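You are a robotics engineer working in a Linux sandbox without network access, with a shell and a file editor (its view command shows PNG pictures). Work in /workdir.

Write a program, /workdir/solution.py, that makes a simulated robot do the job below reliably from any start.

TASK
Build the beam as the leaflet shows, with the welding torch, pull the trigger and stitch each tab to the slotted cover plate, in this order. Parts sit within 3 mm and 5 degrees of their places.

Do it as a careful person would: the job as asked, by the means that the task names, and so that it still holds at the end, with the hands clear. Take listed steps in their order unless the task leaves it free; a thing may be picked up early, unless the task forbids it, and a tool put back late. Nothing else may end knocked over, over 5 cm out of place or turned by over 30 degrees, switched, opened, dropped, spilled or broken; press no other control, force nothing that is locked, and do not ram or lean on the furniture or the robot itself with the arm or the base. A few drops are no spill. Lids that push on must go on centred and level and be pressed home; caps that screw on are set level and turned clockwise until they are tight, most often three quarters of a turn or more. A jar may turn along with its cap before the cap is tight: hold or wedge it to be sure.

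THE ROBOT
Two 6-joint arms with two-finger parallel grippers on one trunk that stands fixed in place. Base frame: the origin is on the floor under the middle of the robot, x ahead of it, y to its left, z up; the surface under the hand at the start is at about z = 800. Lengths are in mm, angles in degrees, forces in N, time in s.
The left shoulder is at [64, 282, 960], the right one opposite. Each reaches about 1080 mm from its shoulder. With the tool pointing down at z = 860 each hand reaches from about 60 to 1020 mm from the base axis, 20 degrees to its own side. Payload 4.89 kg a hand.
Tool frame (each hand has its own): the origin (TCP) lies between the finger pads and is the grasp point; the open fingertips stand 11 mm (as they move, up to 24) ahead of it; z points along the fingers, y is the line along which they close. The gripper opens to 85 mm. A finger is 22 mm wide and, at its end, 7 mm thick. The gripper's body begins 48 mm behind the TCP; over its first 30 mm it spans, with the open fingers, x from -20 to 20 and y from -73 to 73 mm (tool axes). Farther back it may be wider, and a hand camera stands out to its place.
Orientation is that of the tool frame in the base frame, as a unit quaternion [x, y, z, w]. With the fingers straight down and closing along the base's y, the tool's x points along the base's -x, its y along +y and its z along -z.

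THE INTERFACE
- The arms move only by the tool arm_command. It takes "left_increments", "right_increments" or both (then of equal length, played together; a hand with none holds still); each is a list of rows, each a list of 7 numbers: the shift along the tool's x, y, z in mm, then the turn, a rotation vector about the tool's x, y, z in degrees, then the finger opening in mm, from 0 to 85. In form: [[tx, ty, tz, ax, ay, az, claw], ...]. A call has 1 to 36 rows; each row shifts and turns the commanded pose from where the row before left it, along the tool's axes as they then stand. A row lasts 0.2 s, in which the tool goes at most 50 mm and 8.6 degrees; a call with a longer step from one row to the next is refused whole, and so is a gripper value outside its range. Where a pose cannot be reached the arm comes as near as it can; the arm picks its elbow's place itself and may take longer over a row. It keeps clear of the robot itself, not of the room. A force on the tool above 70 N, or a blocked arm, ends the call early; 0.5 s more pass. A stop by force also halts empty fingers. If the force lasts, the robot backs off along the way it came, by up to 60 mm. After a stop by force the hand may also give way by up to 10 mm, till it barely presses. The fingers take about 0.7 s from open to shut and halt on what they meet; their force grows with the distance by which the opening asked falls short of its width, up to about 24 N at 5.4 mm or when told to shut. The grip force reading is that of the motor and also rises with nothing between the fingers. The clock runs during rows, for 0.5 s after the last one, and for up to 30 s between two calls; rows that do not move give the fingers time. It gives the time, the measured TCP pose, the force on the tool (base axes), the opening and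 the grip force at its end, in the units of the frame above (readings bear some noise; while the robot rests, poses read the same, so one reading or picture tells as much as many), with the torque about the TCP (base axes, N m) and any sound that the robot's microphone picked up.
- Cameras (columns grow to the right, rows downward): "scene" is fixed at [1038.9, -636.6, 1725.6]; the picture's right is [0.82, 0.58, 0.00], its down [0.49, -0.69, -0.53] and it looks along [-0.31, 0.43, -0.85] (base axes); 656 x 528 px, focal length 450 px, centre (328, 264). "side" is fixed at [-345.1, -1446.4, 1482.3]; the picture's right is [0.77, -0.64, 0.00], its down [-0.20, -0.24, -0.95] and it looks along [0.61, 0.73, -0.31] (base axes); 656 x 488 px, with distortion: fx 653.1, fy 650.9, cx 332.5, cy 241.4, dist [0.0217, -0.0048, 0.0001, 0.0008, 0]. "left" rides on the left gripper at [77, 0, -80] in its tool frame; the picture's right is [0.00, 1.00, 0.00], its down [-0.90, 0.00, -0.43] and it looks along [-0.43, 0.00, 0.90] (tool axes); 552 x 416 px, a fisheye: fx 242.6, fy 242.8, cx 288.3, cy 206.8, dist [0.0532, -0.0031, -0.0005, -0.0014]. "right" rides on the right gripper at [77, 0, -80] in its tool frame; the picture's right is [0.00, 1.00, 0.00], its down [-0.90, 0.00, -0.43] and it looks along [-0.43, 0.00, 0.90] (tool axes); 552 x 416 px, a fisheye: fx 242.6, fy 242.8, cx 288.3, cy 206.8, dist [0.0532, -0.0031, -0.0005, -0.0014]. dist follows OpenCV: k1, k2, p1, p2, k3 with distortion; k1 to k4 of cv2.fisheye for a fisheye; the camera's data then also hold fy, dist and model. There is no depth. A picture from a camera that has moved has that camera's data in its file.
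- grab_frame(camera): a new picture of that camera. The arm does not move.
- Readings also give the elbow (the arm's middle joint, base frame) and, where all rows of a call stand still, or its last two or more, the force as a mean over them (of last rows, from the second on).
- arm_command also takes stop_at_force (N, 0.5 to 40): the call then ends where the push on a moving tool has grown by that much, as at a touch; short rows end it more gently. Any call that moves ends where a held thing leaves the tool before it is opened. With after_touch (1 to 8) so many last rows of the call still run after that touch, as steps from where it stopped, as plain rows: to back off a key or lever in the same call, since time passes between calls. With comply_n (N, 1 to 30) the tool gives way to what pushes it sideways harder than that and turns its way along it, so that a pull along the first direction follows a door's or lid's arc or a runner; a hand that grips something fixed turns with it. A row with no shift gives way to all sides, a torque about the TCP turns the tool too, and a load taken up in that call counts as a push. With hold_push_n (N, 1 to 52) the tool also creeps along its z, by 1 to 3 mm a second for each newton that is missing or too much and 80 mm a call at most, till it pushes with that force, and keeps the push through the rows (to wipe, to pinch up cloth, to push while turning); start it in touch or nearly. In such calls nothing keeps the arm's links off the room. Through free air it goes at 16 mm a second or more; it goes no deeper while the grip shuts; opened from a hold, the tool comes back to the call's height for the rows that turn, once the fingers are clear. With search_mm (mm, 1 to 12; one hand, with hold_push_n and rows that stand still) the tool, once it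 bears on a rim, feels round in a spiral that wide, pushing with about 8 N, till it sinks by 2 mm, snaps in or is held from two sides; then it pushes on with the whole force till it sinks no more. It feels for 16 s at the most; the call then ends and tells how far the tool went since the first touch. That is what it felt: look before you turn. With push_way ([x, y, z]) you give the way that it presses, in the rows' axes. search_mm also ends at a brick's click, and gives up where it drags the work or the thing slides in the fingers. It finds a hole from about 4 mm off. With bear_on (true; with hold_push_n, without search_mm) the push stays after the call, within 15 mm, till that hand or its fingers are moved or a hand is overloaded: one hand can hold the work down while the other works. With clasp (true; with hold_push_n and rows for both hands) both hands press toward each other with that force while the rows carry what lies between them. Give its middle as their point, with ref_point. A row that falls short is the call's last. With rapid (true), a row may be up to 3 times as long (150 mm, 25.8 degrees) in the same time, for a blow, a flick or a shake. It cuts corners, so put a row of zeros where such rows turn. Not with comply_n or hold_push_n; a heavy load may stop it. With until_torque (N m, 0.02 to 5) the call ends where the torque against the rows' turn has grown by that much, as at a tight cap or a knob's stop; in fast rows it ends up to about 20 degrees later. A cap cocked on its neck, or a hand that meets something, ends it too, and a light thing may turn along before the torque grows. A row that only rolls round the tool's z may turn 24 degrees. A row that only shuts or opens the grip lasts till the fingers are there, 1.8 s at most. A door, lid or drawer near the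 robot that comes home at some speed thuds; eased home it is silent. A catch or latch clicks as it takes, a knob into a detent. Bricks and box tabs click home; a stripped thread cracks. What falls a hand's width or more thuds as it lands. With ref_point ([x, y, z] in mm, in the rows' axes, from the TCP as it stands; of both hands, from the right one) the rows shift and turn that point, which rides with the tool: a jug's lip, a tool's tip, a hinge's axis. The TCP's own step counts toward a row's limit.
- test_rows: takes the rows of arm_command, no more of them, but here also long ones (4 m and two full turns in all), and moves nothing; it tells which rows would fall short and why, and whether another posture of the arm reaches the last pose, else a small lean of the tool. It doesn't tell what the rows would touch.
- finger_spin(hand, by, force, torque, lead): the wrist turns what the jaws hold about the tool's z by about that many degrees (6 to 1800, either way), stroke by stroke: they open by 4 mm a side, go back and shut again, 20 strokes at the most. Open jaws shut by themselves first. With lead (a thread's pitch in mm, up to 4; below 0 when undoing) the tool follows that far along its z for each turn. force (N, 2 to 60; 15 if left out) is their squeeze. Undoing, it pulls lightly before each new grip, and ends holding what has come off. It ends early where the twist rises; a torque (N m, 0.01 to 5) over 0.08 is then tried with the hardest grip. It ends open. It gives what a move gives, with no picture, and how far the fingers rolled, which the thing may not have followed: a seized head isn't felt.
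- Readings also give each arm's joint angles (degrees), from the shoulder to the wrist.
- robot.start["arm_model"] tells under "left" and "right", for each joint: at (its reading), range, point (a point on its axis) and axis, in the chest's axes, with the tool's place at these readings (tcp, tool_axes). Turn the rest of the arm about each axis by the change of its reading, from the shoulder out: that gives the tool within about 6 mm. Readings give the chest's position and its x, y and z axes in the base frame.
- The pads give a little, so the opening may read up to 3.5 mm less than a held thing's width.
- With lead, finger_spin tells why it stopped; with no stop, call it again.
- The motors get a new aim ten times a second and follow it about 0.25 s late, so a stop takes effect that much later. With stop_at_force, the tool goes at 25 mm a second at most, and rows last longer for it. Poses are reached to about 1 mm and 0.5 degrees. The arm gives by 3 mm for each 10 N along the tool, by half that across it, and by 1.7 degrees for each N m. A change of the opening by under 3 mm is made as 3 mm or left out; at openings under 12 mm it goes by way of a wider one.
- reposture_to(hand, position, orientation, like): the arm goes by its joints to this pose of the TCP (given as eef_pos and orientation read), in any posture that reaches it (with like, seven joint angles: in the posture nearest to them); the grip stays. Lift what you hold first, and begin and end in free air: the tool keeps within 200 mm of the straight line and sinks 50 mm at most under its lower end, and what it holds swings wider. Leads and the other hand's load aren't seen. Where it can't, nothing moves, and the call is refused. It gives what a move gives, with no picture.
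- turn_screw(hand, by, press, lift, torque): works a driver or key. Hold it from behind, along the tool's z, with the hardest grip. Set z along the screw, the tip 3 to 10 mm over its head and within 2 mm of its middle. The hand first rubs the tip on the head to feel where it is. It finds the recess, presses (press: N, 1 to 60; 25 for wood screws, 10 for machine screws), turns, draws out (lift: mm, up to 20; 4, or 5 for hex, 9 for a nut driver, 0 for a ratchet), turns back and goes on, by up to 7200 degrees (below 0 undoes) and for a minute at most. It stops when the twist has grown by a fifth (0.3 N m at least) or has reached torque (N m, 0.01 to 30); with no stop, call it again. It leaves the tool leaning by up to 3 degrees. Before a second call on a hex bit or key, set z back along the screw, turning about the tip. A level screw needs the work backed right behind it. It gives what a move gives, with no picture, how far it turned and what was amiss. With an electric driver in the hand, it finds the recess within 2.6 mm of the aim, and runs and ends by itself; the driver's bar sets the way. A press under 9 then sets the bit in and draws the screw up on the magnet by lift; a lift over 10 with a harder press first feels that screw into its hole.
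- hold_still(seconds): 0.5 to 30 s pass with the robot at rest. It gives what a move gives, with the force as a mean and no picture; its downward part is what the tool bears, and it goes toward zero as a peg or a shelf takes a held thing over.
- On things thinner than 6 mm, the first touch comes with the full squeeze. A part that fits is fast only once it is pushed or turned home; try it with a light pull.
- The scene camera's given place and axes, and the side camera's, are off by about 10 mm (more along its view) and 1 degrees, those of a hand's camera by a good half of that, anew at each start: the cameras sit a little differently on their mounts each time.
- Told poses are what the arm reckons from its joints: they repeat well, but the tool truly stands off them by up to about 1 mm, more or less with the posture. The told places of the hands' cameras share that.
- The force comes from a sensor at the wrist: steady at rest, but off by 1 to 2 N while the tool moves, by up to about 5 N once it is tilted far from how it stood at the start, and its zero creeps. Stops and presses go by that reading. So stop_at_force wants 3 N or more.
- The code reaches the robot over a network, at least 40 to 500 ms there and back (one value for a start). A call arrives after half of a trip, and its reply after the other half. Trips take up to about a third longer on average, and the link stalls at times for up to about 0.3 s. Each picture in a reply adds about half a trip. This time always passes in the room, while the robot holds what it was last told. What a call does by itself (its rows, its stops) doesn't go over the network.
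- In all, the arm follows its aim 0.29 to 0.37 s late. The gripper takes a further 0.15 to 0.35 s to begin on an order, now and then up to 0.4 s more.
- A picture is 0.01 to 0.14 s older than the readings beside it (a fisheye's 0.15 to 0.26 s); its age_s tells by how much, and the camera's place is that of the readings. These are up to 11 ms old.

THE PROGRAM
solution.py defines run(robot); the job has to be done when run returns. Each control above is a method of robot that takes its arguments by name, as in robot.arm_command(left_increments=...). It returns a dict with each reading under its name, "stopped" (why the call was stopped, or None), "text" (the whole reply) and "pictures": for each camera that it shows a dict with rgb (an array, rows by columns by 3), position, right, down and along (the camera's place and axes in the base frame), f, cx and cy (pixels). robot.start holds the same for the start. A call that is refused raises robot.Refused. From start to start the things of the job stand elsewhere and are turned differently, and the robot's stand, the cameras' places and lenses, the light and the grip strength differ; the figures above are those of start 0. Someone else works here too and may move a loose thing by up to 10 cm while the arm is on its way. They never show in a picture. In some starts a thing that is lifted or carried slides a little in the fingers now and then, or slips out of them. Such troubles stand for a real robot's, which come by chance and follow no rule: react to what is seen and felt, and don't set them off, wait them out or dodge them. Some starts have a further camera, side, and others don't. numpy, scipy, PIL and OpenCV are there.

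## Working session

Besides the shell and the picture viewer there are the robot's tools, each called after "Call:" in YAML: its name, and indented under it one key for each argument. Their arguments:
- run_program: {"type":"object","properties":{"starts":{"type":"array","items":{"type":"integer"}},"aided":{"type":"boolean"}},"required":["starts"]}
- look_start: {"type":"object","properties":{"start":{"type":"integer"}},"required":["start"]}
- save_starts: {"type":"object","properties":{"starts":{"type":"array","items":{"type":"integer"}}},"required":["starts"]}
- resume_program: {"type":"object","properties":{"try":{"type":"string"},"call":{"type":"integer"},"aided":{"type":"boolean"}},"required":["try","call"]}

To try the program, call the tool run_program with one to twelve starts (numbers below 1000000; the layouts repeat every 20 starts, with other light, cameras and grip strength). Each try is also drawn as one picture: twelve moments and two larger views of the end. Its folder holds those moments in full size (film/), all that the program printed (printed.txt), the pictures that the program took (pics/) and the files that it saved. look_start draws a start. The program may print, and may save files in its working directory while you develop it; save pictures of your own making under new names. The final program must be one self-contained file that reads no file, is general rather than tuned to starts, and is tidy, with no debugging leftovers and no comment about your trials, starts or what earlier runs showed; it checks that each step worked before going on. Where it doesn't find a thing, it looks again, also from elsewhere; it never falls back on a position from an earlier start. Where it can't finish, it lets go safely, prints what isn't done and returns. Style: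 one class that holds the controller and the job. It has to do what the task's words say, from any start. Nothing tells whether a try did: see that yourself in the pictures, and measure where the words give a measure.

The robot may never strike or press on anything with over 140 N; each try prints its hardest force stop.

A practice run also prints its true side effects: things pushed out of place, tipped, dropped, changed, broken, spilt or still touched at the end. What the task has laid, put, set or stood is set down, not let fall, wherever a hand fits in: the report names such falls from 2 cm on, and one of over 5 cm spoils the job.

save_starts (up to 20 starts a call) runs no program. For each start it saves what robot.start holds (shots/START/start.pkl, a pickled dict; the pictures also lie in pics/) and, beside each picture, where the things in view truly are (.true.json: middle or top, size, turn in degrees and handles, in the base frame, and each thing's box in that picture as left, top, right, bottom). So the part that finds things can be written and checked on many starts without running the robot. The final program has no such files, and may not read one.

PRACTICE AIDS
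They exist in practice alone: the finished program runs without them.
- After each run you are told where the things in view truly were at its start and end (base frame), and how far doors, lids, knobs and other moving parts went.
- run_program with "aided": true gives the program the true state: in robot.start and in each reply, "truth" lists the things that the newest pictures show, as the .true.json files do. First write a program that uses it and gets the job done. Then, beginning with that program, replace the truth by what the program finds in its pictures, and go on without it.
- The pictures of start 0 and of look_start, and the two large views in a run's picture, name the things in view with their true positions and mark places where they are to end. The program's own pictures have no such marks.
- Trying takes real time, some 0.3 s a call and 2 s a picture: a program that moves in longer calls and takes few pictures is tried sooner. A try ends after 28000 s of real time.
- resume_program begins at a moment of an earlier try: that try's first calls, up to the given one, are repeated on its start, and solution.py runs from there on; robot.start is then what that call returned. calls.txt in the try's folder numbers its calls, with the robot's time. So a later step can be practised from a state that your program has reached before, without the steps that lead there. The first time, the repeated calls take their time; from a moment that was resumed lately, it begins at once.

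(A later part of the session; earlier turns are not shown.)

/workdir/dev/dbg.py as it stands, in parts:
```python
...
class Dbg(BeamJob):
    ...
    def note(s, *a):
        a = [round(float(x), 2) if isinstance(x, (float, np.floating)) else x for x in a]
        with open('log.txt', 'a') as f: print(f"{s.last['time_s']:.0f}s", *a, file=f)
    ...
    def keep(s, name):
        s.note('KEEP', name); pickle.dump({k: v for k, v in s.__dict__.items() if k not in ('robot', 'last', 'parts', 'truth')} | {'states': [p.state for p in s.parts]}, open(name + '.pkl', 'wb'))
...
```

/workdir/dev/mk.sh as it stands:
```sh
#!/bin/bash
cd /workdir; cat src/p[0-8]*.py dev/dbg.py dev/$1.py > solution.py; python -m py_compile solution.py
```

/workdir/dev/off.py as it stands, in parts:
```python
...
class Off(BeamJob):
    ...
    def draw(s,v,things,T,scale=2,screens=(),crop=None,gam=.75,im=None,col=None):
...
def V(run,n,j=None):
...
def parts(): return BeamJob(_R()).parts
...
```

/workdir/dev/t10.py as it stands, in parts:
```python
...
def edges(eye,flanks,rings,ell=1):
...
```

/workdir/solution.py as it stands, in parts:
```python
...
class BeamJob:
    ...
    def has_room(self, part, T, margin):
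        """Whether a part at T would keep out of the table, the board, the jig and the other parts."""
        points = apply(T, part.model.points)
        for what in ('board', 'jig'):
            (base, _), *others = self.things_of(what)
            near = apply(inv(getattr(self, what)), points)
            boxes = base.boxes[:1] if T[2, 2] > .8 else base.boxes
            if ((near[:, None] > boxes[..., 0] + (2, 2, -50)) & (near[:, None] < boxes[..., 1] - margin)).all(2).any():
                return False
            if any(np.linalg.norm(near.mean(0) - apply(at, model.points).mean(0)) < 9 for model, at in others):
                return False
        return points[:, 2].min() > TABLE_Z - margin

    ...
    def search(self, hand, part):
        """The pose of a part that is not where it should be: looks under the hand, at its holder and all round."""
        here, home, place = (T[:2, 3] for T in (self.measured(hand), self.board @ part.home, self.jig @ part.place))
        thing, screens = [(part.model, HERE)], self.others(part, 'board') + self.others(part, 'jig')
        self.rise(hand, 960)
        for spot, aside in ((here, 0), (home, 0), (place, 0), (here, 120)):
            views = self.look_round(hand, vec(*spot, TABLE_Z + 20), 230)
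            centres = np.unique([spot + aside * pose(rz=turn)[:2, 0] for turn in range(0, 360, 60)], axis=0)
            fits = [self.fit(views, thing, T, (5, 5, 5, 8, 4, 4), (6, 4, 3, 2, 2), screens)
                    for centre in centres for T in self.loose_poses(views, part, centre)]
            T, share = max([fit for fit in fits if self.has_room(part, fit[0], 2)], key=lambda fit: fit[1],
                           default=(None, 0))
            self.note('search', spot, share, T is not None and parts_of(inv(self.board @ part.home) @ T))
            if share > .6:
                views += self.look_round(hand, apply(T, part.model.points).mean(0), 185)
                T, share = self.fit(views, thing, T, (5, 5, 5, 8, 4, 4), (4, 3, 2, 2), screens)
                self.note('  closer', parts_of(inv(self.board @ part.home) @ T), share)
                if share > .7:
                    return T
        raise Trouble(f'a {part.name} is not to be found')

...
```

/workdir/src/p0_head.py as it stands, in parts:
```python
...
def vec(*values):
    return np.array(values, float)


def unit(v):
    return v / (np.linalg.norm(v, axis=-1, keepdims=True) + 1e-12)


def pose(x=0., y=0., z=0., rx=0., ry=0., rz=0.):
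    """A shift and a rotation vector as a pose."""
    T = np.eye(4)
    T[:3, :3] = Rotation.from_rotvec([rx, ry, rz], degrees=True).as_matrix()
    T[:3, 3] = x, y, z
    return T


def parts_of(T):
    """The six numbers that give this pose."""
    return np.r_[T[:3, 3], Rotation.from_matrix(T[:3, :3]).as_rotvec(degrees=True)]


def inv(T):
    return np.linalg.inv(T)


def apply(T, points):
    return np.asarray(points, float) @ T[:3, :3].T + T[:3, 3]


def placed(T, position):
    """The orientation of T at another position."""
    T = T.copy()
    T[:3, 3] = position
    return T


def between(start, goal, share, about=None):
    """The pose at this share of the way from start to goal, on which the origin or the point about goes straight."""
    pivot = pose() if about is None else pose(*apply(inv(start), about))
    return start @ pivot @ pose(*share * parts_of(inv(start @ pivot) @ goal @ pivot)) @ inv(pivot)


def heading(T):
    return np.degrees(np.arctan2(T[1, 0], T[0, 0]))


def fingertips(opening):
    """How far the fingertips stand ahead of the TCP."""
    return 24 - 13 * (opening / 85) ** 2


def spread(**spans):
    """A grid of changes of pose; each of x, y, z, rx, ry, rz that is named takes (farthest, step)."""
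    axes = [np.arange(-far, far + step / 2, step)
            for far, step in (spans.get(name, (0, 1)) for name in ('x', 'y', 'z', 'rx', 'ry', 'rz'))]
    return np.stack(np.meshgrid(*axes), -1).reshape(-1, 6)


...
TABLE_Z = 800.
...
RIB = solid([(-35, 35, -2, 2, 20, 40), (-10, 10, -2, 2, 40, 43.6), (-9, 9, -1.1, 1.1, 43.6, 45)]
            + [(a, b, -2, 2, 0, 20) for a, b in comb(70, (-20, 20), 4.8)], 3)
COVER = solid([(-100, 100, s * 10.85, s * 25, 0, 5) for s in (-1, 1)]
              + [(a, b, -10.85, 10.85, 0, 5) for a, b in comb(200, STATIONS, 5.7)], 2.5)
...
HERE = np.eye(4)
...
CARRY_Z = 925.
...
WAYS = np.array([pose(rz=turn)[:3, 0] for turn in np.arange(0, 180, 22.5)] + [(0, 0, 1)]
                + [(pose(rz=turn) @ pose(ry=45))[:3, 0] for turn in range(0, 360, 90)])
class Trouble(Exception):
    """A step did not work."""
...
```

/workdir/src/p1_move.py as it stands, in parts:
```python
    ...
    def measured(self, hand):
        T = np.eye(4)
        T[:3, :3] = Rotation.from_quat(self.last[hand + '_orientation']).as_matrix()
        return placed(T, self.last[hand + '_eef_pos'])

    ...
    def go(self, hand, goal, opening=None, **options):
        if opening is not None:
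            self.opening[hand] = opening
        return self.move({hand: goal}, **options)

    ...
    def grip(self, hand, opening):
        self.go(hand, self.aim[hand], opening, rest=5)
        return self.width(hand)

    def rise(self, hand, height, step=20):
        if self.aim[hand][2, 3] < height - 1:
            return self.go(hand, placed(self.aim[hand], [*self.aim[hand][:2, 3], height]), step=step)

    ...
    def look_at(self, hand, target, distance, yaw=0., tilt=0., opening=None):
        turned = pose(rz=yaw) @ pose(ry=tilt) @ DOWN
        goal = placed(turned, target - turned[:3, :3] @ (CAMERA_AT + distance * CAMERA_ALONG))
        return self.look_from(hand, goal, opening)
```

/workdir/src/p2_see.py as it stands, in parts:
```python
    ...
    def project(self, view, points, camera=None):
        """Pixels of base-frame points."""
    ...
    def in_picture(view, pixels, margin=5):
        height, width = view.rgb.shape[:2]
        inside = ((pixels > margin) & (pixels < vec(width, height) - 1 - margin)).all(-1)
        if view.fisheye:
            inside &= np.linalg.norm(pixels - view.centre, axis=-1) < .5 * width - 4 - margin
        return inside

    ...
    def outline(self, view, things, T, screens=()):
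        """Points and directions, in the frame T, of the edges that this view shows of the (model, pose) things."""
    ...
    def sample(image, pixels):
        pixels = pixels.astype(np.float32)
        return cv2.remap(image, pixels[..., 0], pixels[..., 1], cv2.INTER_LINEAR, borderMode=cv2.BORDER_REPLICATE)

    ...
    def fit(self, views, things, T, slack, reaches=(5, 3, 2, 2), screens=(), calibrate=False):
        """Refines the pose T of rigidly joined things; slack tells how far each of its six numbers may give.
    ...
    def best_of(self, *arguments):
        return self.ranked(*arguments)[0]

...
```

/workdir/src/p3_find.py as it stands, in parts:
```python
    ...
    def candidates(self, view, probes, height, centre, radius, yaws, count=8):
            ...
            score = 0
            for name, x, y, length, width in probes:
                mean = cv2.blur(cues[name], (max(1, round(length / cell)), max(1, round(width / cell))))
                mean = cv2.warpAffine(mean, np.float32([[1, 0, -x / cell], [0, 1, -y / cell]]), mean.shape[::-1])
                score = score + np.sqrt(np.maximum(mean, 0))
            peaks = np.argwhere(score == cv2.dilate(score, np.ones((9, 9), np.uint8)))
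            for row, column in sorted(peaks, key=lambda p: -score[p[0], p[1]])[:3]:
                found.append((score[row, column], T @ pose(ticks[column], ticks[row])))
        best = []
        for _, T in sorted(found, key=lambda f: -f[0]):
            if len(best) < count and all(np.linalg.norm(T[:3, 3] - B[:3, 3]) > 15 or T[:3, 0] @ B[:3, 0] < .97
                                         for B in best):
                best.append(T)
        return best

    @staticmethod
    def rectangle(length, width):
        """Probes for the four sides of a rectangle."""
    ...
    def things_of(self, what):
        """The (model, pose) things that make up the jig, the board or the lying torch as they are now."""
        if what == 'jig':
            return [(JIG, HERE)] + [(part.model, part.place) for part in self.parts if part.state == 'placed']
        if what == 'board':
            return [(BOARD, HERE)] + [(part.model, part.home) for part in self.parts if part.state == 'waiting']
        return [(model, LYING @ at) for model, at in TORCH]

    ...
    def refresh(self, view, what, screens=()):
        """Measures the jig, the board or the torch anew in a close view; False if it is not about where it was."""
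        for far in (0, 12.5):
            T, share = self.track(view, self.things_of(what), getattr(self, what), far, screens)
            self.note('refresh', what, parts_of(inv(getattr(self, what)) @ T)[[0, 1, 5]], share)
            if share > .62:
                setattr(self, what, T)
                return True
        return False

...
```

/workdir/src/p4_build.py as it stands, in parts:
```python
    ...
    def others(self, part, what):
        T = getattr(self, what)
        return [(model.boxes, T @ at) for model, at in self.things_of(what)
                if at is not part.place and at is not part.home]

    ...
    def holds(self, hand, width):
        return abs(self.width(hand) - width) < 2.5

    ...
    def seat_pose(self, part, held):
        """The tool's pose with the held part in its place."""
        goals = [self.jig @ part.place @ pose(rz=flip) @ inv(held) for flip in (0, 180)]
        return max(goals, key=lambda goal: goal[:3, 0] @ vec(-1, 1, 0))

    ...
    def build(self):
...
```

```bash
cd /workdir; cat > src/p35_search.py <<'E'

    # ------------------------------------------------------------------ searching for a fallen part

    def edge_volume(self, view, grid):
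        """For each of the directions WAYS and each point of the grid, how well the view shows an unknown edge there."""
        unknown = np.ones(view.rgb.shape[:2], np.float32)
        for what in ('board', 'jig'):
            T = getattr(self, what)
            points, ways = self.outline(view, self.things_of(what), T)
            ends = np.stack([self.project(view, apply(T, points + k * ways)) for k in (-3, 3)], 1)
            cv2.polylines(unknown, np.round(ends).astype(np.int32), False, .3, 3)
        pixels = self.project(view, grid).astype(np.float32)
        soft, flat = cv2.GaussianBlur(view.rgb, (0, 0), 1), pixels.reshape(-1, grid.shape[2], 2)
        gx, gy = (self.sample(cv2.Sobel(soft, -1, *d), flat).reshape(grid.shape) for d in ((1, 0), (0, 1)))
        steps, volume = np.stack(np.gradient(pixels, axis=(2, 1, 0)), -1), []
        for way in WAYS.astype(np.float32):
            x, y = np.split(unit(steps @ way), 2, axis=-1)
            volume.append(np.linalg.norm(gx * y - gy * x, axis=-1) - np.linalg.norm(gx * x + gy * y, axis=-1))
        weight = self.sample(unknown, flat).reshape(grid.shape[:3]) * self.in_picture(view, pixels)
        return np.tanh(np.maximum(volume, 0) / .25) * weight

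    def loose_poses(self, views, part, centre):
        """Likely poses of a part within 80 mm of centre, a few for each tilt about its length."""
        cell, rim, model = 2.5, 44, part.model
        ticks, heights = cell * np.arange(-76, 77), TABLE_Z + cell * np.arange(44)
        grid = np.stack(np.meshgrid(heights, centre[1] + ticks, centre[0] + ticks, indexing='ij')[::-1], -1)
        volume = sum(self.edge_volume(view, grid) for view in views)
        size, levels = len(ticks) - 2 * rim, len(heights) - 20
        for tilt in (-25, -10, 0, 10, 25) if model is COVER else range(-105, 106, 15):
            found = []
            for yaw in range(0, 180, 5 if model is RIB else 2):
                T = pose(rz=yaw) @ pose(rx=tilt)
                upper = np.flatnonzero(model.outward @ T[2, :3] > -.4)
                upper = upper[np.linspace(0, len(upper) - 1, 60).astype(int)]
                points = apply(T, model.points[upper])
                corner = vec(*points[:, :2].mean(0), apply(T, model.points)[:, 2].min())
                ways = np.abs(model.ways[upper] @ T[:3, :3].T @ WAYS.T).argmax(1)
                score = sum(volume[way, z:z + levels, rim + y:rim + y + size, rim + x:rim + x + size]
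                            for way, (x, y, z) in zip(ways, np.round((points - corner) / cell).astype(int)))
                for _ in range(3):
                    z, y, x = np.unravel_index(score.argmax(), score.shape)
                    found.append((score[z, y, x], placed(T, grid[z, rim + y, rim + x] - corner)))
                    score[:, max(0, y - 4):y + 5, max(0, x - 4):x + 5] = 0
            yield from distinct([(score, T) for score, T in found if self.has_room(part, T, 4)], 3)

    def has_room(self, part, T, margin):
        """Whether a part at T would keep out of the table, the board, the jig and the other parts."""
        points = apply(T, part.model.points)
        for what in ('board', 'jig'):
            (base, _), *others = self.things_of(what)
            near = apply(inv(getattr(self, what)), points)
            boxes = base.boxes[:1] if T[2, 2] > .8 else base.boxes
            if ((near[:, None] > boxes[..., 0] + (2, 2, -50)) & (near[:, None] < boxes[..., 1] - margin)).all(2).any():
                return False
            if any(np.linalg.norm(near.mean(0) - apply(at, model.points).mean(0)) < 9 for model, at in others):
                return False
        return points[:, 2].min() > TABLE_Z - margin

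    def fit_loose(self, views, part, T):
        """Fits a part that is roughly at T and may lie any way. Returns its pose and the share of confirmed edges."""
        middle = pose(*part.model.points.mean(0))
        thing, screens = [(part.model, inv(middle))], self.others(part, 'board') + self.others(part, 'jig')
        slope = (8, 4) if part.model is RIB else (4, 2)
        changes = spread(x=(2, 2), y=(3, 1.5), z=(3, 1.5), rx=(6, 6), ry=slope)
        T = self.best_of(views, thing, T @ middle, changes, 1, screens)
        T, share = self.fit(views, thing, T, (5, 5, 5, 8, 5, 5), (4, 3, 2, 2), screens)
        return T @ inv(middle), share * self.has_room(part, T @ inv(middle), 2)

    def search(self, hand, part):
        """The pose of a part that is not where it should be: looks under the hand, then over the board and the jig."""
        self.rise(hand, 960)
        for spot in [T[:2, 3] for T in (self.measured(hand), self.board, self.jig)]:
            views = [self.look_at(hand, vec(*spot, TABLE_Z + 20), 230, yaw, 0, 85) for yaw in (10, -50, -110)]
            for offset in ((0, 0), (-70, 70), (70, 70), (-70, -70), (70, -70)):
                guesses = [self.board @ part.home, *self.loose_poses(views, part, spot + offset)]
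                T, share = max((self.fit_loose(views, part, T) for T in guesses), key=lambda fit: fit[1])
                self.note('search', spot + offset, share, parts_of(T))
                if share > .65:
                    target = vec(*np.clip(T[:2, 3], spot - 60, spot + 60), T[2, 3] + 20)
                    closer = [self.look_at(hand, target, 190, yaw) for yaw in (-130, -75, -20, 35)]
                    T, share = self.fit_loose(views + closer, part, T)
                    self.note('  closer', parts_of(T), share)
                    if share > .7:
                        return T
        raise Trouble(f'a {part.name} is not to be found')
E
python - <<'E'
p='src/p3_find.py'
s=open(p).read()
a=s.index("        best = []\n        for _, T in sorted(found"); b=s.index("    @staticmethod\n    def rectangle")
s=s[:a]+"        return distinct(found, count)\n\n"+s[b:]
open(p,'w').write(s)
p='src/p0_head.py'
s=open(p).read()
s=s.replace('''def fingertips(''','''def distinct(scored, count):
    """Of (score, pose) pairs, so many of the best poses that are not alike."""
    best = []
    for _, T in sorted(scored, key=lambda pair: -pair[0]):
        if len(best) < count and all(np.linalg.norm((T - B)[:3, 3]) > 12 or T[:3, 0] @ B[:3, 0] < .97 for B in best):
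            best.append(T)
    return best


def fingertips(''').replace("> 12 or","> 15 or")
open(p,'w').write(s)
E
cat > dev/d2.py <<'E'
class Drop(Dbg):
    def insert(s, hand, part, held):
        k = next(i for i, p in enumerate(s.parts) if p is part)
        if k in s.todo:
            s.todo.remove(k)
            a, g = s.aim[hand], s.seat_pose(part, held)
            share = s.rng.uniform(0, 1) ** 2
            s.note('DROP', k, s.count + 1, share)
            s.go(hand, between(a, placed(g, [*g[:2, 3], CARRY_Z]), share), step=45)
            s.go(hand, between(a, placed(g, [*g[:2, 3], CARRY_Z]), min(1, share + .15)), part.thick + 10, step=5)
            s.grip(hand, 0)
            if not s.holds(hand, part.thick): return False
        return Dbg.insert(s, hand, part, held)
def run(robot):
    j = Drop(robot)
    j.rng = rng = np.random.default_rng(int(robot.start['left_eef_pos'][0] * 10 + robot.start['pictures']['scene']['rgb'][:9, :9].sum()))
    j.todo = [rng.integers(2), 2 + rng.integers(4), 6]
    try: j.build(); print('built')
    except Trouble as t: print(t)
    j.keep('end')
E
dev/mk.sh d2
```

```text
(no output)
```

Call:
run_program:
  starts: [41,42,44,40]

```text
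start 41: the program ran to its end; ended at 186 s after 74 calls; force stops 0; side effects: none; picture: runs/068_start41/film.png
truly, at the start (base frame, mm): long notched rail middle [615.0, 297.0, 829.0], turned 0.0 degrees; long notched rail middle [615.0, 257.0, 829.0], turned 0.0 degrees; short cross rib middle [534.0, 187.0, 831.0], turned -90.0 degrees; short cross rib middle [588.0, 187.0, 831.0], turned -90.0 degrees; short cross rib middle [642.0, 187.0, 831.0], turned -90.0 degrees; short cross rib middle [696.0, 187.0, 831.0], turned -90.0 degrees; slotted cover plate middle [615.0, 91.0, 827.0], turned 0.0 degrees; welding torch middle [745.0, -241.0, 814.0], turned -144.0 degrees; beam jig middle [585.0, -85.0, 813.0], turned -90.0 degrees; trigger mode dial middle [730.0, 495.0, 1068.0], turned to 0.0 degrees (shut 0.0, open 70.0); gas nozzle middle [720.0, -67.0, 813.0], turned -144.0 degrees; welding magnet middle [555.0, 376.0, 808.0], turned 10.0 degrees; steel test coupon middle [550.0, -285.0, 803.0], turned -86.0 degrees; magnetic earth clamp middle [545.0, 515.0, 831.0], turned -90.0 degrees; gas test button middle [733.0, 562.0, 985.0], slid to -0.0 (shut 0.0, open 4.0); steel test coupon middle [713.0, -313.0, 803.0], turned -113.0 degrees
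truly, at the end (base frame, mm): long notched rail middle [615.0, 297.0, 829.0], turned 0.0 degrees; long notched rail middle [615.0, 229.0, 851.0], turned -7.0 degrees; short cross rib middle [534.0, 187.0, 831.0], turned -90.0 degrees; short cross rib middle [588.0, 187.0, 831.0], turned -90.0 degrees; short cross rib middle [642.0, 187.0, 831.0], turned -90.0 degrees; short cross rib middle [698.0, 187.0, 832.0], turned -90.0 degrees; slotted cover plate middle [615.0, 91.0, 827.0], turned 0.0 degrees; welding torch middle [745.0, -241.0, 814.0], turned -144.0 degrees; beam jig middle [585.0, -85.0, 813.0], turned -90.0 degrees; gas nozzle middle [720.0, -67.0, 813.0], turned -144.0 degrees; steel test coupon middle [550.0, -285.0, 803.0], turned -86.0 degrees; beam parts board middle [615.0, 185.0, 812.0], turned -90.0 degrees; wire brush middle [545.0, -550.0, 820.0], turned 93.0 degrees; steel test coupon middle [713.0, -313.0, 803.0], turned -113.0 degrees; torch trigger middle [761.0, -318.0, 815.0], slid to -0.0 (shut 0.0, open 4.0); leaflet middle [865.0, 160.0, 933.0], turned -90.0 degrees
truly, parts that move: trigger mode dial turns from 0 (shut) to 70 (open) degrees: 0 at the start, 0 to 0 on the way, 0 at the end; gas test button slides from 0 (shut) to 4 (open) mm: -0 at the start, -0 to -0 on the way, -0 at the end; torch trigger slides from 0 (shut) to 4 (open) mm: -0 at the start, -0 to -0 on the way, -0 at the end
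a rail is not to be found

start 42: the program ran to its end; ended at 834 s after 366 calls; force stops 0; side effects: none; picture: runs/068_start42/film.png
truly, at the start (base frame, mm): long notched rail middle [601.0, 245.0, 829.0], turned 1.0 degrees; long notched rail middle [602.0, 205.0, 829.0], turned 1.0 degrees; short cross rib middle [522.0, 134.0, 831.0], turned -89.0 degrees; short cross rib middle [576.0, 135.0, 831.0], turned -89.0 degrees; short cross rib middle [630.0, 135.0, 831.0], turned -89.0 degrees; short cross rib middle [684.0, 136.0, 831.0], turned -89.0 degrees; slotted cover plate middle [604.0, 39.0, 827.0], turned 1.0 degrees; welding torch middle [745.0, -291.0, 814.0], turned -144.0 degrees; trigger mode dial middle [730.0, 445.0, 1068.0], turned to 0.0 degrees (shut 0.0, open 70.0); steel test coupon middle [695.0, -348.0, 803.0], turned -95.0 degrees; welding magnet middle [555.0, 326.0, 808.0], turned 10.0 degrees; torch trigger middle [761.0, -368.0, 815.0], slid to -0.0 (shut 0.0, open 4.0); steel test coupon middle [550.0, -335.0, 803.0], turned -86.0 degrees; beam jig middle [585.0, -135.0, 813.0], turned -90.0 degrees; beam parts board middle [603.0, 133.0, 812.0], turned -89.0 degrees; gas nozzle middle [720.0, -117.0, 813.0], turned -144.0 degrees
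truly, at the end (base frame, mm): long notched rail middle [565.0, -136.0, 832.0], turned -90.0 degrees; long notched rail middle [605.0, -136.0, 832.0], turned -90.0 degrees; short cross rib middle [586.0, -210.0, 834.0], turned 0.0 degrees; short cross rib middle [585.0, -160.0, 834.0], turned 0.0 degrees; short cross rib middle [585.0, -111.0, 834.0], turned 0.0 degrees; short cross rib middle [585.0, -61.0, 834.0], turned 180.0 degrees; slotted cover plate middle [585.0, -136.0, 854.0], turned -90.0 degrees; welding torch middle [745.0, -291.0, 814.0], turned -144.0 degrees; beam jig middle [585.0, -135.0, 813.0], turned -90.0 degrees; gas nozzle middle [720.0, -117.0, 813.0], turned -144.0 degrees; steel test coupon middle [550.0, -335.0, 803.0], turned -86.0 degrees; steel test coupon middle [695.0, -348.0, 803.0], turned -95.0 degrees; beam parts board middle [603.0, 133.0, 812.0], turned -89.0 degrees; wire brush middle [545.0, -600.0, 820.0], turned 93.0 degrees; torch trigger middle [761.0, -368.0, 815.0], slid to -0.0 (shut 0.0, open 4.0); flat steel plate middle [857.0, -292.0, 803.0], turned -82.0 degrees
truly, parts that move: trigger mode dial turns from 0 (shut) to 70 (open) degrees: 0 at the start, 0 to 0 on the way, 0 at the end; torch trigger slides from 0 (shut) to 4 (open) mm: -0 at the start, -0 to -0 on the way, -0 at the end; gas test button slides from 0 (shut) to 4 (open) mm: -0 at the start, -0 to -0 on the way, -0 at the end
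built

start 44: the program ran to its end; ended at 958 s after 363 calls; force stops 0; side effects: none; picture: runs/068_start44/film.png
truly, at the start (base frame, mm): long notched rail middle [715.0, 347.0, 829.0], turned 0.0 degrees; long notched rail middle [715.0, 307.0, 829.0], turned 0.0 degrees; short cross rib middle [634.0, 237.0, 831.0], turned -90.0 degrees; short cross rib middle [688.0, 237.0, 831.0], turned -90.0 degrees; short cross rib middle [742.0, 237.0, 831.0], turned -90.0 degrees; short cross rib middle [796.0, 237.0, 831.0], turned -90.0 degrees; slotted cover plate middle [715.0, 141.0, 827.0], turned 0.0 degrees; welding torch middle [845.0, -191.0, 814.0], turned -144.0 degrees; steel test coupon middle [650.0, -235.0, 803.0], turned -86.0 degrees; welding magnet middle [655.0, 426.0, 808.0], turned 10.0 degrees; beam jig middle [685.0, -35.0, 813.0], turned -90.0 degrees; steel test coupon middle [800.0, -244.0, 803.0], turned -88.0 degrees; beam parts board middle [715.0, 235.0, 812.0], turned -90.0 degrees; magnetic earth clamp middle [645.0, 565.0, 831.0], turned -90.0 degrees; gas nozzle middle [820.0, -17.0, 813.0], turned -144.0 degrees; torch trigger middle [861.0, -268.0, 815.0], slid to -0.0 (shut 0.0, open 4.0)
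truly, at the end (base frame, mm): long notched rail middle [665.0, -35.0, 832.0], turned -90.0 degrees; long notched rail middle [705.0, -35.0, 832.0], turned -90.0 degrees; short cross rib middle [686.0, -110.0, 834.0], turned 0.0 degrees; short cross rib middle [685.0, -60.0, 834.0], turned 0.0 degrees; short cross rib middle [685.0, -11.0, 834.0], turned 0.0 degrees; short cross rib middle [685.0, 39.0, 834.0], turned 0.0 degrees; slotted cover plate middle [685.0, -35.0, 854.0], turned -90.0 degrees; welding torch middle [845.0, -191.0, 814.0], turned -144.0 degrees; beam jig middle [685.0, -35.0, 813.0], turned -90.0 degrees; gas nozzle middle [820.0, -17.0, 813.0], turned -144.0 degrees; steel test coupon middle [650.0, -235.0, 803.0], turned -86.0 degrees; steel test coupon middle [800.0, -244.0, 803.0], turned -88.0 degrees; beam parts board middle [715.0, 235.0, 812.0], turned -90.0 degrees; torch trigger middle [861.0, -268.0, 815.0], slid to -0.0 (shut 0.0, open 4.0); wire brush middle [645.0, -500.0, 820.0], turned 93.0 degrees; flat steel plate middle [981.0, -186.0, 803.0], turned -101.0 degrees
truly, parts that move: torch trigger slides from 0 (shut) to 4 (open) mm: -0 at the start, -0 to -0 on the way, -0 at the end; trigger mode dial turns from 0 (shut) to 70 (open) degrees: 0 at the start, 0 to 0 on the way, 0 at the end; gas test button slides from 0 (shut) to 4 (open) mm: -0 at the start, -0 to -0 on the way, -0 at the end; current dial turns from 0 (shut) to 200 (open) degrees: 100 at the start, 100 to 100 on the way, 100 at the end
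built

start 40: the program ran to its end; ended at 1213 s after 545 calls; force stops 0; side effects: none; picture: runs/068_start40/film.png
truly, at the start (base frame, mm): long notched rail middle [665.0, 197.0, 829.0], turned 0.0 degrees; long notched rail middle [665.0, 157.0, 829.0], turned 0.0 degrees; short cross rib middle [584.0, 87.0, 831.0], turned -90.0 degrees; short cross rib middle [638.0, 87.0, 831.0], turned -90.0 degrees; short cross rib middle [692.0, 87.0, 831.0], turned -90.0 degrees; short cross rib middle [746.0, 87.0, 831.0], turned -90.0 degrees; slotted cover plate middle [665.0, -9.0, 827.0], turned 0.0 degrees; welding torch middle [795.0, -341.0, 814.0], turned -144.0 degrees; welding magnet middle [605.0, 276.0, 808.0], turned 10.0 degrees; beam parts board middle [665.0, 85.0, 812.0], turned -90.0 degrees; gas test button middle [782.0, 462.0, 985.0], slid to -0.0 (shut 0.0, open 4.0); magnetic earth clamp middle [595.0, 415.0, 831.0], turned -90.0 degrees; steel test coupon middle [600.0, -385.0, 803.0], turned -86.0 degrees; current dial middle [780.0, 515.0, 1068.0], turned to 100.0 degrees (shut 0.0, open 200.0); steel test coupon middle [682.0, -393.0, 803.0], turned -94.0 degrees; beam jig middle [635.0, -185.0, 813.0], turned -90.0 degrees
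truly, at the end (base frame, mm): long notched rail middle [615.0, -186.0, 832.0], turned -90.0 degrees; long notched rail middle [655.0, -186.0, 832.0], turned -90.0 degrees; short cross rib middle [635.0, -261.0, 835.0], turned 0.0 degrees; short cross rib middle [635.0, -211.0, 834.0], turned 0.0 degrees; short cross rib middle [635.0, -161.0, 834.0], turned 0.0 degrees; short cross rib middle [635.0, -111.0, 834.0], turned 0.0 degrees; slotted cover plate middle [662.0, -44.0, 821.0], turned -9.0 degrees; welding torch middle [795.0, -341.0, 814.0], turned -144.0 degrees; beam parts board middle [665.0, 85.0, 812.0], turned -90.0 degrees; beam jig middle [635.0, -186.0, 813.0], turned -90.0 degrees; gas nozzle middle [770.0, -167.0, 813.0], turned -144.0 degrees; leaflet middle [908.0, 62.0, 933.0], turned -91.0 degrees; steel test coupon middle [600.0, -385.0, 803.0], turned -86.0 degrees; welding magnet middle [605.0, 276.0, 808.0], turned 10.0 degrees; steel test coupon middle [682.0, -393.0, 803.0], turned -94.0 degrees; wire brush middle [595.0, -650.0, 820.0], turned 93.0 degrees
truly, parts that move: gas test button slides from 0 (shut) to 4 (open) mm: -0 at the start, -0 to -0 on the way, -0 at the end; current dial turns from 0 (shut) to 200 (open) degrees: 100 at the start, 100 to 100 on the way, 100 at the end; torch trigger slides from 0 (shut) to 4 (open) mm: -0 at the start, -0 to -0 on the way, -0 at the end; welder power switch turns from 0 (shut) to 90 (open) degrees: 90 at the start, 90 to 90 on the way, 90 at the end; trigger mode dial turns from 0 (shut) to 70 (open) degrees: 0 at the start, 0 to 0 on the way, 0 at the end
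a cover plate does not go into its place
```

```bash
cd /workdir; for s in 41 42 44 40; do echo == $s; grep "DROP\|search\|closer\|touch\|stage\|SHORT\|MOVE" runs/068_start$s/log.txt | grep -v " pic " | cut -c1-160 | head -42; done
```

```text
== 41
78s DROP 0 16 0.08
96s search [612.8 180.8] 0.61 [ 615.95  127.68  824.87   -0.36 -119.97  133.15]
96s search [542.8 250.8] 0.52 [598.19 256.29 822.83  -7.67   0.82  -0.  ]
96s search [682.8 250.8] 0.63 [767.93 214.58 803.47 -29.42 -29.96  86.58]
96s search [542.8 110.8] 0.61 [ 615.95  127.68  824.87   -0.36 -119.97  133.15]
96s search [682.8 110.8] 0.67 [766.71  73.59 805.96 -25.75 -19.29  86.88]
136s   closer [765.77  80.02 812.01 -27.44 -27.95  86.93] 0.44
146s search [615.54 185.45] 0.57 [ 616.2   127.42  824.68   -0.53 -119.16  133.47]
146s search [545.54 255.45] 0.52 [611.46 282.3  829.57  29.72   0.34   0.32]
146s search [685.54 255.45] 0.57 [766.89 199.15 805.02 -29.68 -30.24  86.49]
146s search [545.54 115.45] 0.58 [615.66 127.23 825.15  84.31   0.31  -0.36]
146s search [685.54 115.45] 0.63 [761.26  99.22 815.74 -22.98 -21.24  87.77]
186s search [585.49 -84.95] 0.36 [641.56 -69.47 861.25  -7.38  -2.96  89.78]
186s search [515.49 -14.95] 0.62 [ 587.69   46.01  837.44 -112.38   -0.4    -0.97]
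186s search [655.49 -14.95] 0.58 [757.73  39.94 812.97 -40.15 -41.55  83.41]
186s search [ 515.49 -154.95] 0.3 [ 525.23 -205.09  801.62   -7.8    -5.39   91.43]
186s search [ 655.49 -154.95] 0.61 [ 755.85 -234.53  834.06  -31.27  -25.75   84.43]
== 42
148s DROP 1 20 0.14
170s search [590.3 134.8] 0.87 [599.25 187.08 835.23 -13.55  -1.9  166.09]
213s   closer [599.31 186.93 835.32 -13.63  -1.75 166.07] 0.88
477s search [648.2 136.9] 0.81 [684.19 135.58 809.42   3.68   3.97  90.54]
520s   closer [683.89 135.75 809.6    4.1    4.28  90.55] 0.83
541s DROP 5 50 0.26
562s search [646.3  55.5] 0.88 [616.36  95.39 821.77 -91.05  -6.61   6.28]
604s   closer [616.34  95.36 821.98 -90.85  -6.56   6.31] 0.88
648s stage [ 3.55  0.38  1.35  2.35 -0.04  0.61] 0.75
727s DROP 6 63 0.0
731s MOVE None ['heard: thud'] ['build', 'fit_part', 'insert', 'go']
748s search [600.6  12.9] 0.84 [604.2   35.46 825.08  -0.19  -0.04  -1.85]
789s   closer [604.2   35.46 825.17   0.08  -0.07  -1.85] 0.83
== 44
149s DROP 1 20 0.08
171s search [702.2 257.1] 0.86 [711.2  315.8  821.76   4.44 125.41 125.27]
216s   closer [711.16 315.81 821.85   4.5  125.43 125.2 ] 0.86
236s touch [ 0.34 -0.14 -2.31 -0.22 -0.01  0.03] [0.3, 0.9, 0.3]
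245s MOVE stopped in row 5 (left hand): the held thing left the tool; the commanded pose is now the measured one [] ['turn_up', 'pick', 'rise', 'go']
260s search [686.7 337.2] 0.82 [709.26 315.84 826.37 -97.82   3.84  -2.75]
305s   closer [709.38 316.07 822.11 -90.64   3.38  -3.09] 0.85
349s stage [-0.81 -2.34 -3.65 -0.76  0.2   0.17] 0.79
434s DROP 2 40 0.81
459s search [683.2 -95.1] 0.58 [667.38 -52.83 853.28   2.19  12.57 165.54]
459s search [613.2 -25.1] 0.58 [667.38 -52.83 853.28   2.19  12.57 165.54]
459s search [753.2 -25.1] 0.46 [830.63  -2.23 857.76  12.28  -8.11 179.36]
459s search [ 613.2 -165.1] 0.44 [ 621.41 -237.41  804.99   -4.77   -7.34   93.7 ]
459s search [ 753.2 -165.1] 0.65 [ 838.35 -246.8   843.05  -33.74  -21.94   82.44]
503s   closer [ 846.96 -242.91  840.01  -33.17  -35.05   83.55] 0.41
516s search [715.06 234.38] 0.58 [685.37 306.28 825.1   -7.22  -0.06  -0.22]
516s search [645.06 304.38] 0.58 [685.37 306.28 825.1   -7.22  -0.06  -0.22]
516s search [785.06 304.38] 0.6 [865.54 294.22 806.09 -38.06 -38.11  83.91]
516s search [645.06 164.38] 0.49 [728.78  71.65 840.63 -30.62 -17.49  84.59]
516s search [785.06 164.38] 0.84 [869.34  79.1  807.32 -35.09 -35.27  84.51]
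561s   closer [866.41  72.86 804.01 -32.58 -31.32  85.65] 0.45
573s search [685.18 -35.41] 0.86 [669.61 -47.13 852.78   0.25   0.2  166.04]
618s   closer [669.58 -47.11 852.71   0.22   0.18 166.03] 0.82
841s DROP 6 77 0.6
866s search [692.    8.1] 0.92 [695.66  33.95 857.    11.71   5.69 124.38]
910s   closer [695.62  33.95 857.05  11.79   5.81 124.35] 0.87
== 40
77s DROP 0 16 0.16
95s search [660.8  51.6] 0.7 [708.23  87.2  854.86  -3.44  -0.35 166.04]
135s   closer [708.31  87.08 854.68  -3.51  -0.41 166.  ] 0.69
135s search [590.8 121.6] 0.68 [660.15 100.88 852.84  -3.97  -3.9  166.02]
178s   closer [659.84  99.19 852.74  -3.55  -0.3  165.98] 0.88
261s MOVE stopped in row 1 (left hand): the held thing left the tool; the commanded pose is now the measured one [] ['fit_part', 'pick', 'rise', 'go']
274s search [663.3 196.3] 0.65 [664.17 196.55 808.5    0.94  -0.02   0.01]
274s search [593.3 266.3] 0.65 [664.17 196.55 808.5    0.94  -0.02   0.01]
274s search [733.3 266.3] 0.65 [664.17 196.55 808.5    0.94  -0.02   0.01]
274s search [593.3 126.3] 0.65 [664.17 196.55 808.5    0.94  -0.02   0.01]
274s search [733.3 126.3] 0.66 [806.85  52.7  809.06 -32.08 -37.89  86.51]
313s   closer [809.39  49.19 804.7  -30.08 -30.05  85.54] 0.6
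322s search [664.22  84.23] 0.81 [663.98 199.52 809.28   4.67  -0.04   0.06]
362s   closer [664.02 196.45 808.83   0.3   -0.04   0.04] 0.82
573s MOVE stopped in row 4 (left hand): the held thing left the tool; the commanded pose is now the measured one [] ['fit_part', 'pick', 'rise', 'go']
586s search [745.8  86.7] 0.86 [744.21  85.26 809.56   0.44   0.55  90.04]
626s   closer [744.49  85.21 809.21   0.21   0.3   90.08] 0.84
643s DROP 5 68 0.35
661s search [688.4 -13.7] 0.82 [702.26  10.75 830.42   0.03   0.1  123.87]
701s   closer [702.25  10.57 830.31  -0.02   0.17 123.83] 0.8
717s MOVE stopped in row 2 (left hand): the held thing left the tool; the commanded pose is now the measured one [] ['fit_part', 'pick', 'rise', 'go']
730s search [702.6  10.6] 0.77 [701.91  10.48 830.51   0.22   0.15 124.17]
770s   closer [701.89  10.44 830.22   0.16   0.23 124.1 ] 0.79
823s DROP 6 86 0.12
826s MOVE None ['heard: thud'] ['build', 'fit_part', 'insert', 'go']
840s search [656.  -55.9] 0.86 [660.7  -43.71 818.79   8.66  -8.12 170.46]
880s   closer [660.8  -43.71 818.54   8.55  -8.38 170.47] 0.86
891s touch [ -0.12   0.12 -40.18  -0.12  -0.08  -0.18] [-0.1, 0.1, 2.3]
903s search [665.2 -48.8] 0.89 [660.72 -43.77 818.52   8.48  -8.34 170.49]
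943s   closer [660.78 -43.88 818.56   8.46  -8.53 170.5 ] 0.87
954s touch [ -0.15  -0.04 -39.98   0.09   0.07   0.11] [0.3, -0.6, 2.9]
966s search [665.2 -49.7] 0.85 [660.71 -43.95 818.53   8.52  -8.36 170.5 ]
1006s   closer [660.78 -43.91 818.54   8.5   -8.45 170.5 ] 0.87
1016s touch [ -0.07   0.24 -40.06   0.15   0.15   0.12] [0.2, -1.1, 2.3]
1028s search [665.5 -49.2] 0.87 [660.69 -43.94 818.46   8.46  -8.55 170.53]
1068s   closer [660.79 -43.94 818.5    8.43  -8.47 170.54] 0.87
1078s touch [ -1.13  -0.83 -39.6    0.61   0.25   0.53] [-0.2, -0.3, 3.3]
1091s search [665.9 -49.9] 0.87 [660.78 -43.93 818.61   8.54  -8.71 170.52]
1131s   closer [660.85 -43.94 818.56   8.48  -8.56 170.55] 0.88
1143s touch [ -0.51   0.29 -39.99   0.32   0.02   0.28] [0.0, -0.2, 2.8]
1156s search [666.3 -49.3] 0.87 [660.65 -43.94 818.56   8.17  -8.46 170.79]
1195s   closer [660.8  -43.96 818.63   8.4   -8.6  170.63] 0.87
```

```bash
cd /workdir/dev; cat > t38.py <<'E'
from off import *
run,n='068_start41',16
views=[V(run,n+i)[1] for i in range(3)]; j,_=V(run,n); part=j.parts[0]
known=j.others(part,'board')+j.others(part,'jig')
best=[]
for rx in range(-120,121,15):
    T,sh=j.fit_loose(views,part,pose(615,229,851,rz=-7)@pose(rx=rx)@pose(z=-20)); best.append((sh,T))
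    if sh>.5: print(rx,apply(T,(0,0,20)),T[2,:3],heading(T),sh,j.has_room(part,T,2),j.has_room(part,T,4))
T=max(best,key=lambda f:f[0])[1]
ims=[cv2.resize(j.draw(v,[(part.model,HERE)],T,3,known,crop='auto'),(500,400)) for v in views]
grid(ims,4,'a.png')
for T in j.loose_poses(views,part,vec(612.8,180.8)):
    if np.linalg.norm(apply(T,(0,0,20))-(615,229,851))<25: print(apply(T,(0,0,20)),heading(T),T[2,:3],j.fit_loose(views,part,T)[1])
E
python t38.py | head -60
```

```text
[637.07 239.77 854.61] 0.0 [ 0.   -0.97  0.26] 0.4156545209176788
[599.23 241.99 853.06] 0.0 [ 0.   -0.71  0.71] 0.3481781376518219
[606.45 245.74 838.32] 178.0 [ 0.   -0.5   0.87] 0.4879032258064516
[619.04 243.38 845.82] 176.0 [ 0.   -0.5   0.87] 0.33421052631578946
[619.76 235.03 857.34] 170.0 [ 0.   -0.26  0.97] 0.3904208998548621
[616.69 234.31 862.5 ] 170.0 [0. 0. 1.] 0.4320809248554913
[609.03 244.34 848.06] 178.0 [0.   0.71 0.71] 0.3554054054054054
[626.53 244.34 845.56] 178.0 [0.   0.71 0.71] 0.32503276539973786
[616.29 239.84 833.06] 2.0 [0.   0.71 0.71] 0.35220994475138123
[620.91 242.33 849.61] 178.0 [0.   0.97 0.26] 0.4196078431372549
[625.89 241.72 849.5 ] 178.0 [0. 1. 0.] 0.4002607561929596
```

View /workdir/pics/a.png

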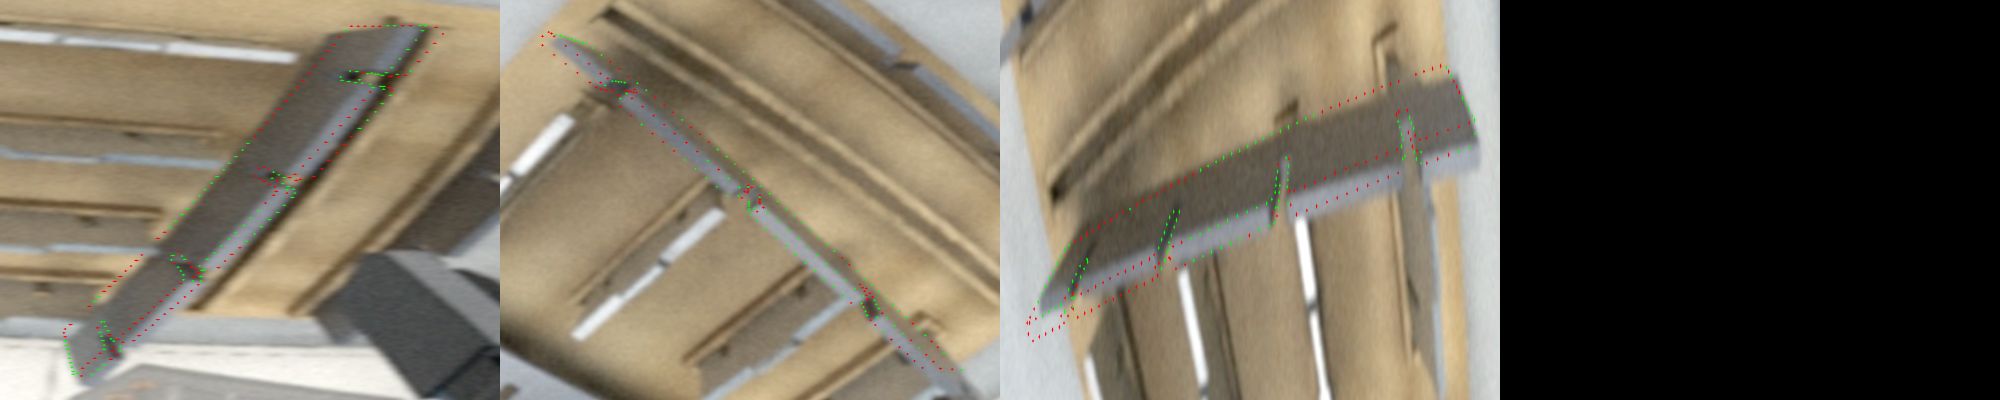

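```bash
cd /workdir; python - <<'E'
p='src/p35_search.py'
s=open(p).read()
s=s.replace('''centre):
        """Likely poses of a part within 80 mm of centre, a few for each tilt about its length."""''','''centre, slope):
        """Likely poses of a part within 80 mm of centre with this slope of its length, a few for each tilt about it."""''')
s=s.replace("np.arange(44)","np.arange(46)").replace('''        size, levels = len(ticks) - 2 * rim, len(heights) - 20
''','''        size = len(ticks) - 2 * rim
''').replace("T = pose(rz=yaw) @ pose(rx=tilt)","T = pose(rz=yaw) @ pose(ry=slope) @ pose(rx=tilt)")
s=s.replace('''                score = sum(volume[way, z:z + levels, rim + y:rim + y + size, rim + x:rim + x + size]
                            for way, (x, y, z) in zip(ways, np.round((points - corner) / cell).astype(int)))
''','''                cells = np.round((points - corner) / cell).astype(int) + (rim, rim, 0)
                levels = min(25, len(heights) - cells[:, 2].max())
                score = sum(volume[way, z:z + levels, y:y + size, x:x + size] for way, (x, y, z) in zip(ways, cells))
''')
s=s.replace('''        slope = (8, 4) if part.model is RIB else (4, 2)
        changes = spread(x=(2, 2), y=(3, 1.5), z=(3, 1.5), rx=(6, 6), ry=slope)
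''','''        changes = spread(x=(2, 2), y=(3, 1.5), z=(3, 1.5), rx=(6, 6), ry=(8, 4) if part.model is RIB else (6, 2))
''')
s=s.replace('''            for offset in ((0, 0), (-70, 70), (70, 70), (-70, -70), (70, -70)):
                guesses = [self.board @ part.home, *self.loose_poses(views, part, spot + offset)]''','''            for *offset, slope in ((0, 0, 0), (0, 0, 12), (0, 0, -12), (-70, 70, 0), (70, 70, 0), (-70, -70, 0),
                                   (70, -70, 0)):
                guesses = [self.board @ part.home, *self.loose_poses(views, part, spot + offset, slope)]''')
s=s.replace("if share > .65:","if share > .62:")
open(p,'w').write(s)
E
cd dev; cat > t38.py <<'E'
from off import *
run,n,k,c=(('068_start41',16,0,(612.8,180.8)),('068_start44',40,2,(683.2,-95.1)))[int(sys.argv[1])]
views=[V(run,n+i)[1] for i in range(3)]; j,_=V(run,n); part=j.parts[k]
for slope in (0,12,-12):
    t=time.time()
    T,sh=max((j.fit_loose(views,part,T) for T in j.loose_poses(views,part,vec(*c),slope)),key=lambda f:f[1])
    print(slope,apply(T,(0,0,20)),T[2,:3],heading(T),sh,time.time()-t)
if k==2:
    T,sh=j.fit_loose(views,part,pose(669.58,-47.11,852.71,0.22,0.18,166.03)); print(parts_of(T),sh)
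    known=j.others(part,'board')+j.others(part,'jig')
    grid([cv2.resize(j.draw(v,[(part.model,HERE)],T,3,known,crop='auto'),(400,300)) for v in views],4,'a.png')
E
python t38.py 0 & python t38.py 1 > /tmp/a1; wait; cat /tmp/a1
```

```text
0 [615.71 107.79 826.95] [ 0.01 -0.99  0.1 ] 179.2714536902397 0.6127946127946128 82.28782343864441
12 [615.56 229.65 851.47] [-0.22 -0.03  0.98] 173.00325776921846 0.8343023255813954 69.27406096458435
-12 [696.96 142.28 881.33] [ 0.1 -0.7  0.7] 95.9891576909975 0.5279187817258884 65.69177985191345
0 [668.26 -49.92 873.04] [0.01 0.15 0.99] 165.95183492300313 0.5765407554671969 56.5504252910614
12 [669.55 -46.92 873.02] [0. 0. 1.] 166.06794311086387 0.8401559454191033 45.465673208236694
-12 [669.56 -46.92 873.02] [0.01 0.   1.  ] 166.07386091549407 0.8421052631578947 44.75279092788696
[669.44 -46.9  853.03   0.5   -0.02 166.07] 0.8401559454191033
```

```bash
cd /workdir; dev/mk.sh full; cat dev/sv.py
```

```text
# survey sheet: python sv.py RUN  -> all starts of that run
from off import *
import os
rows=[]
for d in sorted(glob.glob(f'/workdir/runs/{sys.argv[1]}*'), key=lambda p:int(p.split('start')[-1])):
    if len(sys.argv)>2 and d.split('start')[-1] not in sys.argv[2:]: continue
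    name=os.path.basename(d); N=len(glob.glob(d+'/v*.pkl'))
    def W(n):
        import off
        g=off.glob.glob; off.glob.glob=lambda p:[d]
        try: return V(name,n)
        finally: off.glob.glob=g
    b=[]
    for n,r in ((N-2,(-105,0)),(N-1,(0,105))):
        j,v=W(n); b.append(rect(j,v,j.jig,r,(-27,27),3.5,57,step=25))
    j,v=W(N); p=np.ascontiguousarray(v.raw[::-1,::-1]); h=b[0].shape[0]
    p=p[60:300,120:440]; p=cv2.resize(p,(int(p.shape[1]*h/p.shape[0]),h))
    row=np.hstack(b+[p]); cv2.putText(row,name,(40,30),0,.5,(255,255,0),1); rows.append(row)
Image.fromarray(np.vstack(rows)).save('/workdir/pics/a.png')
```

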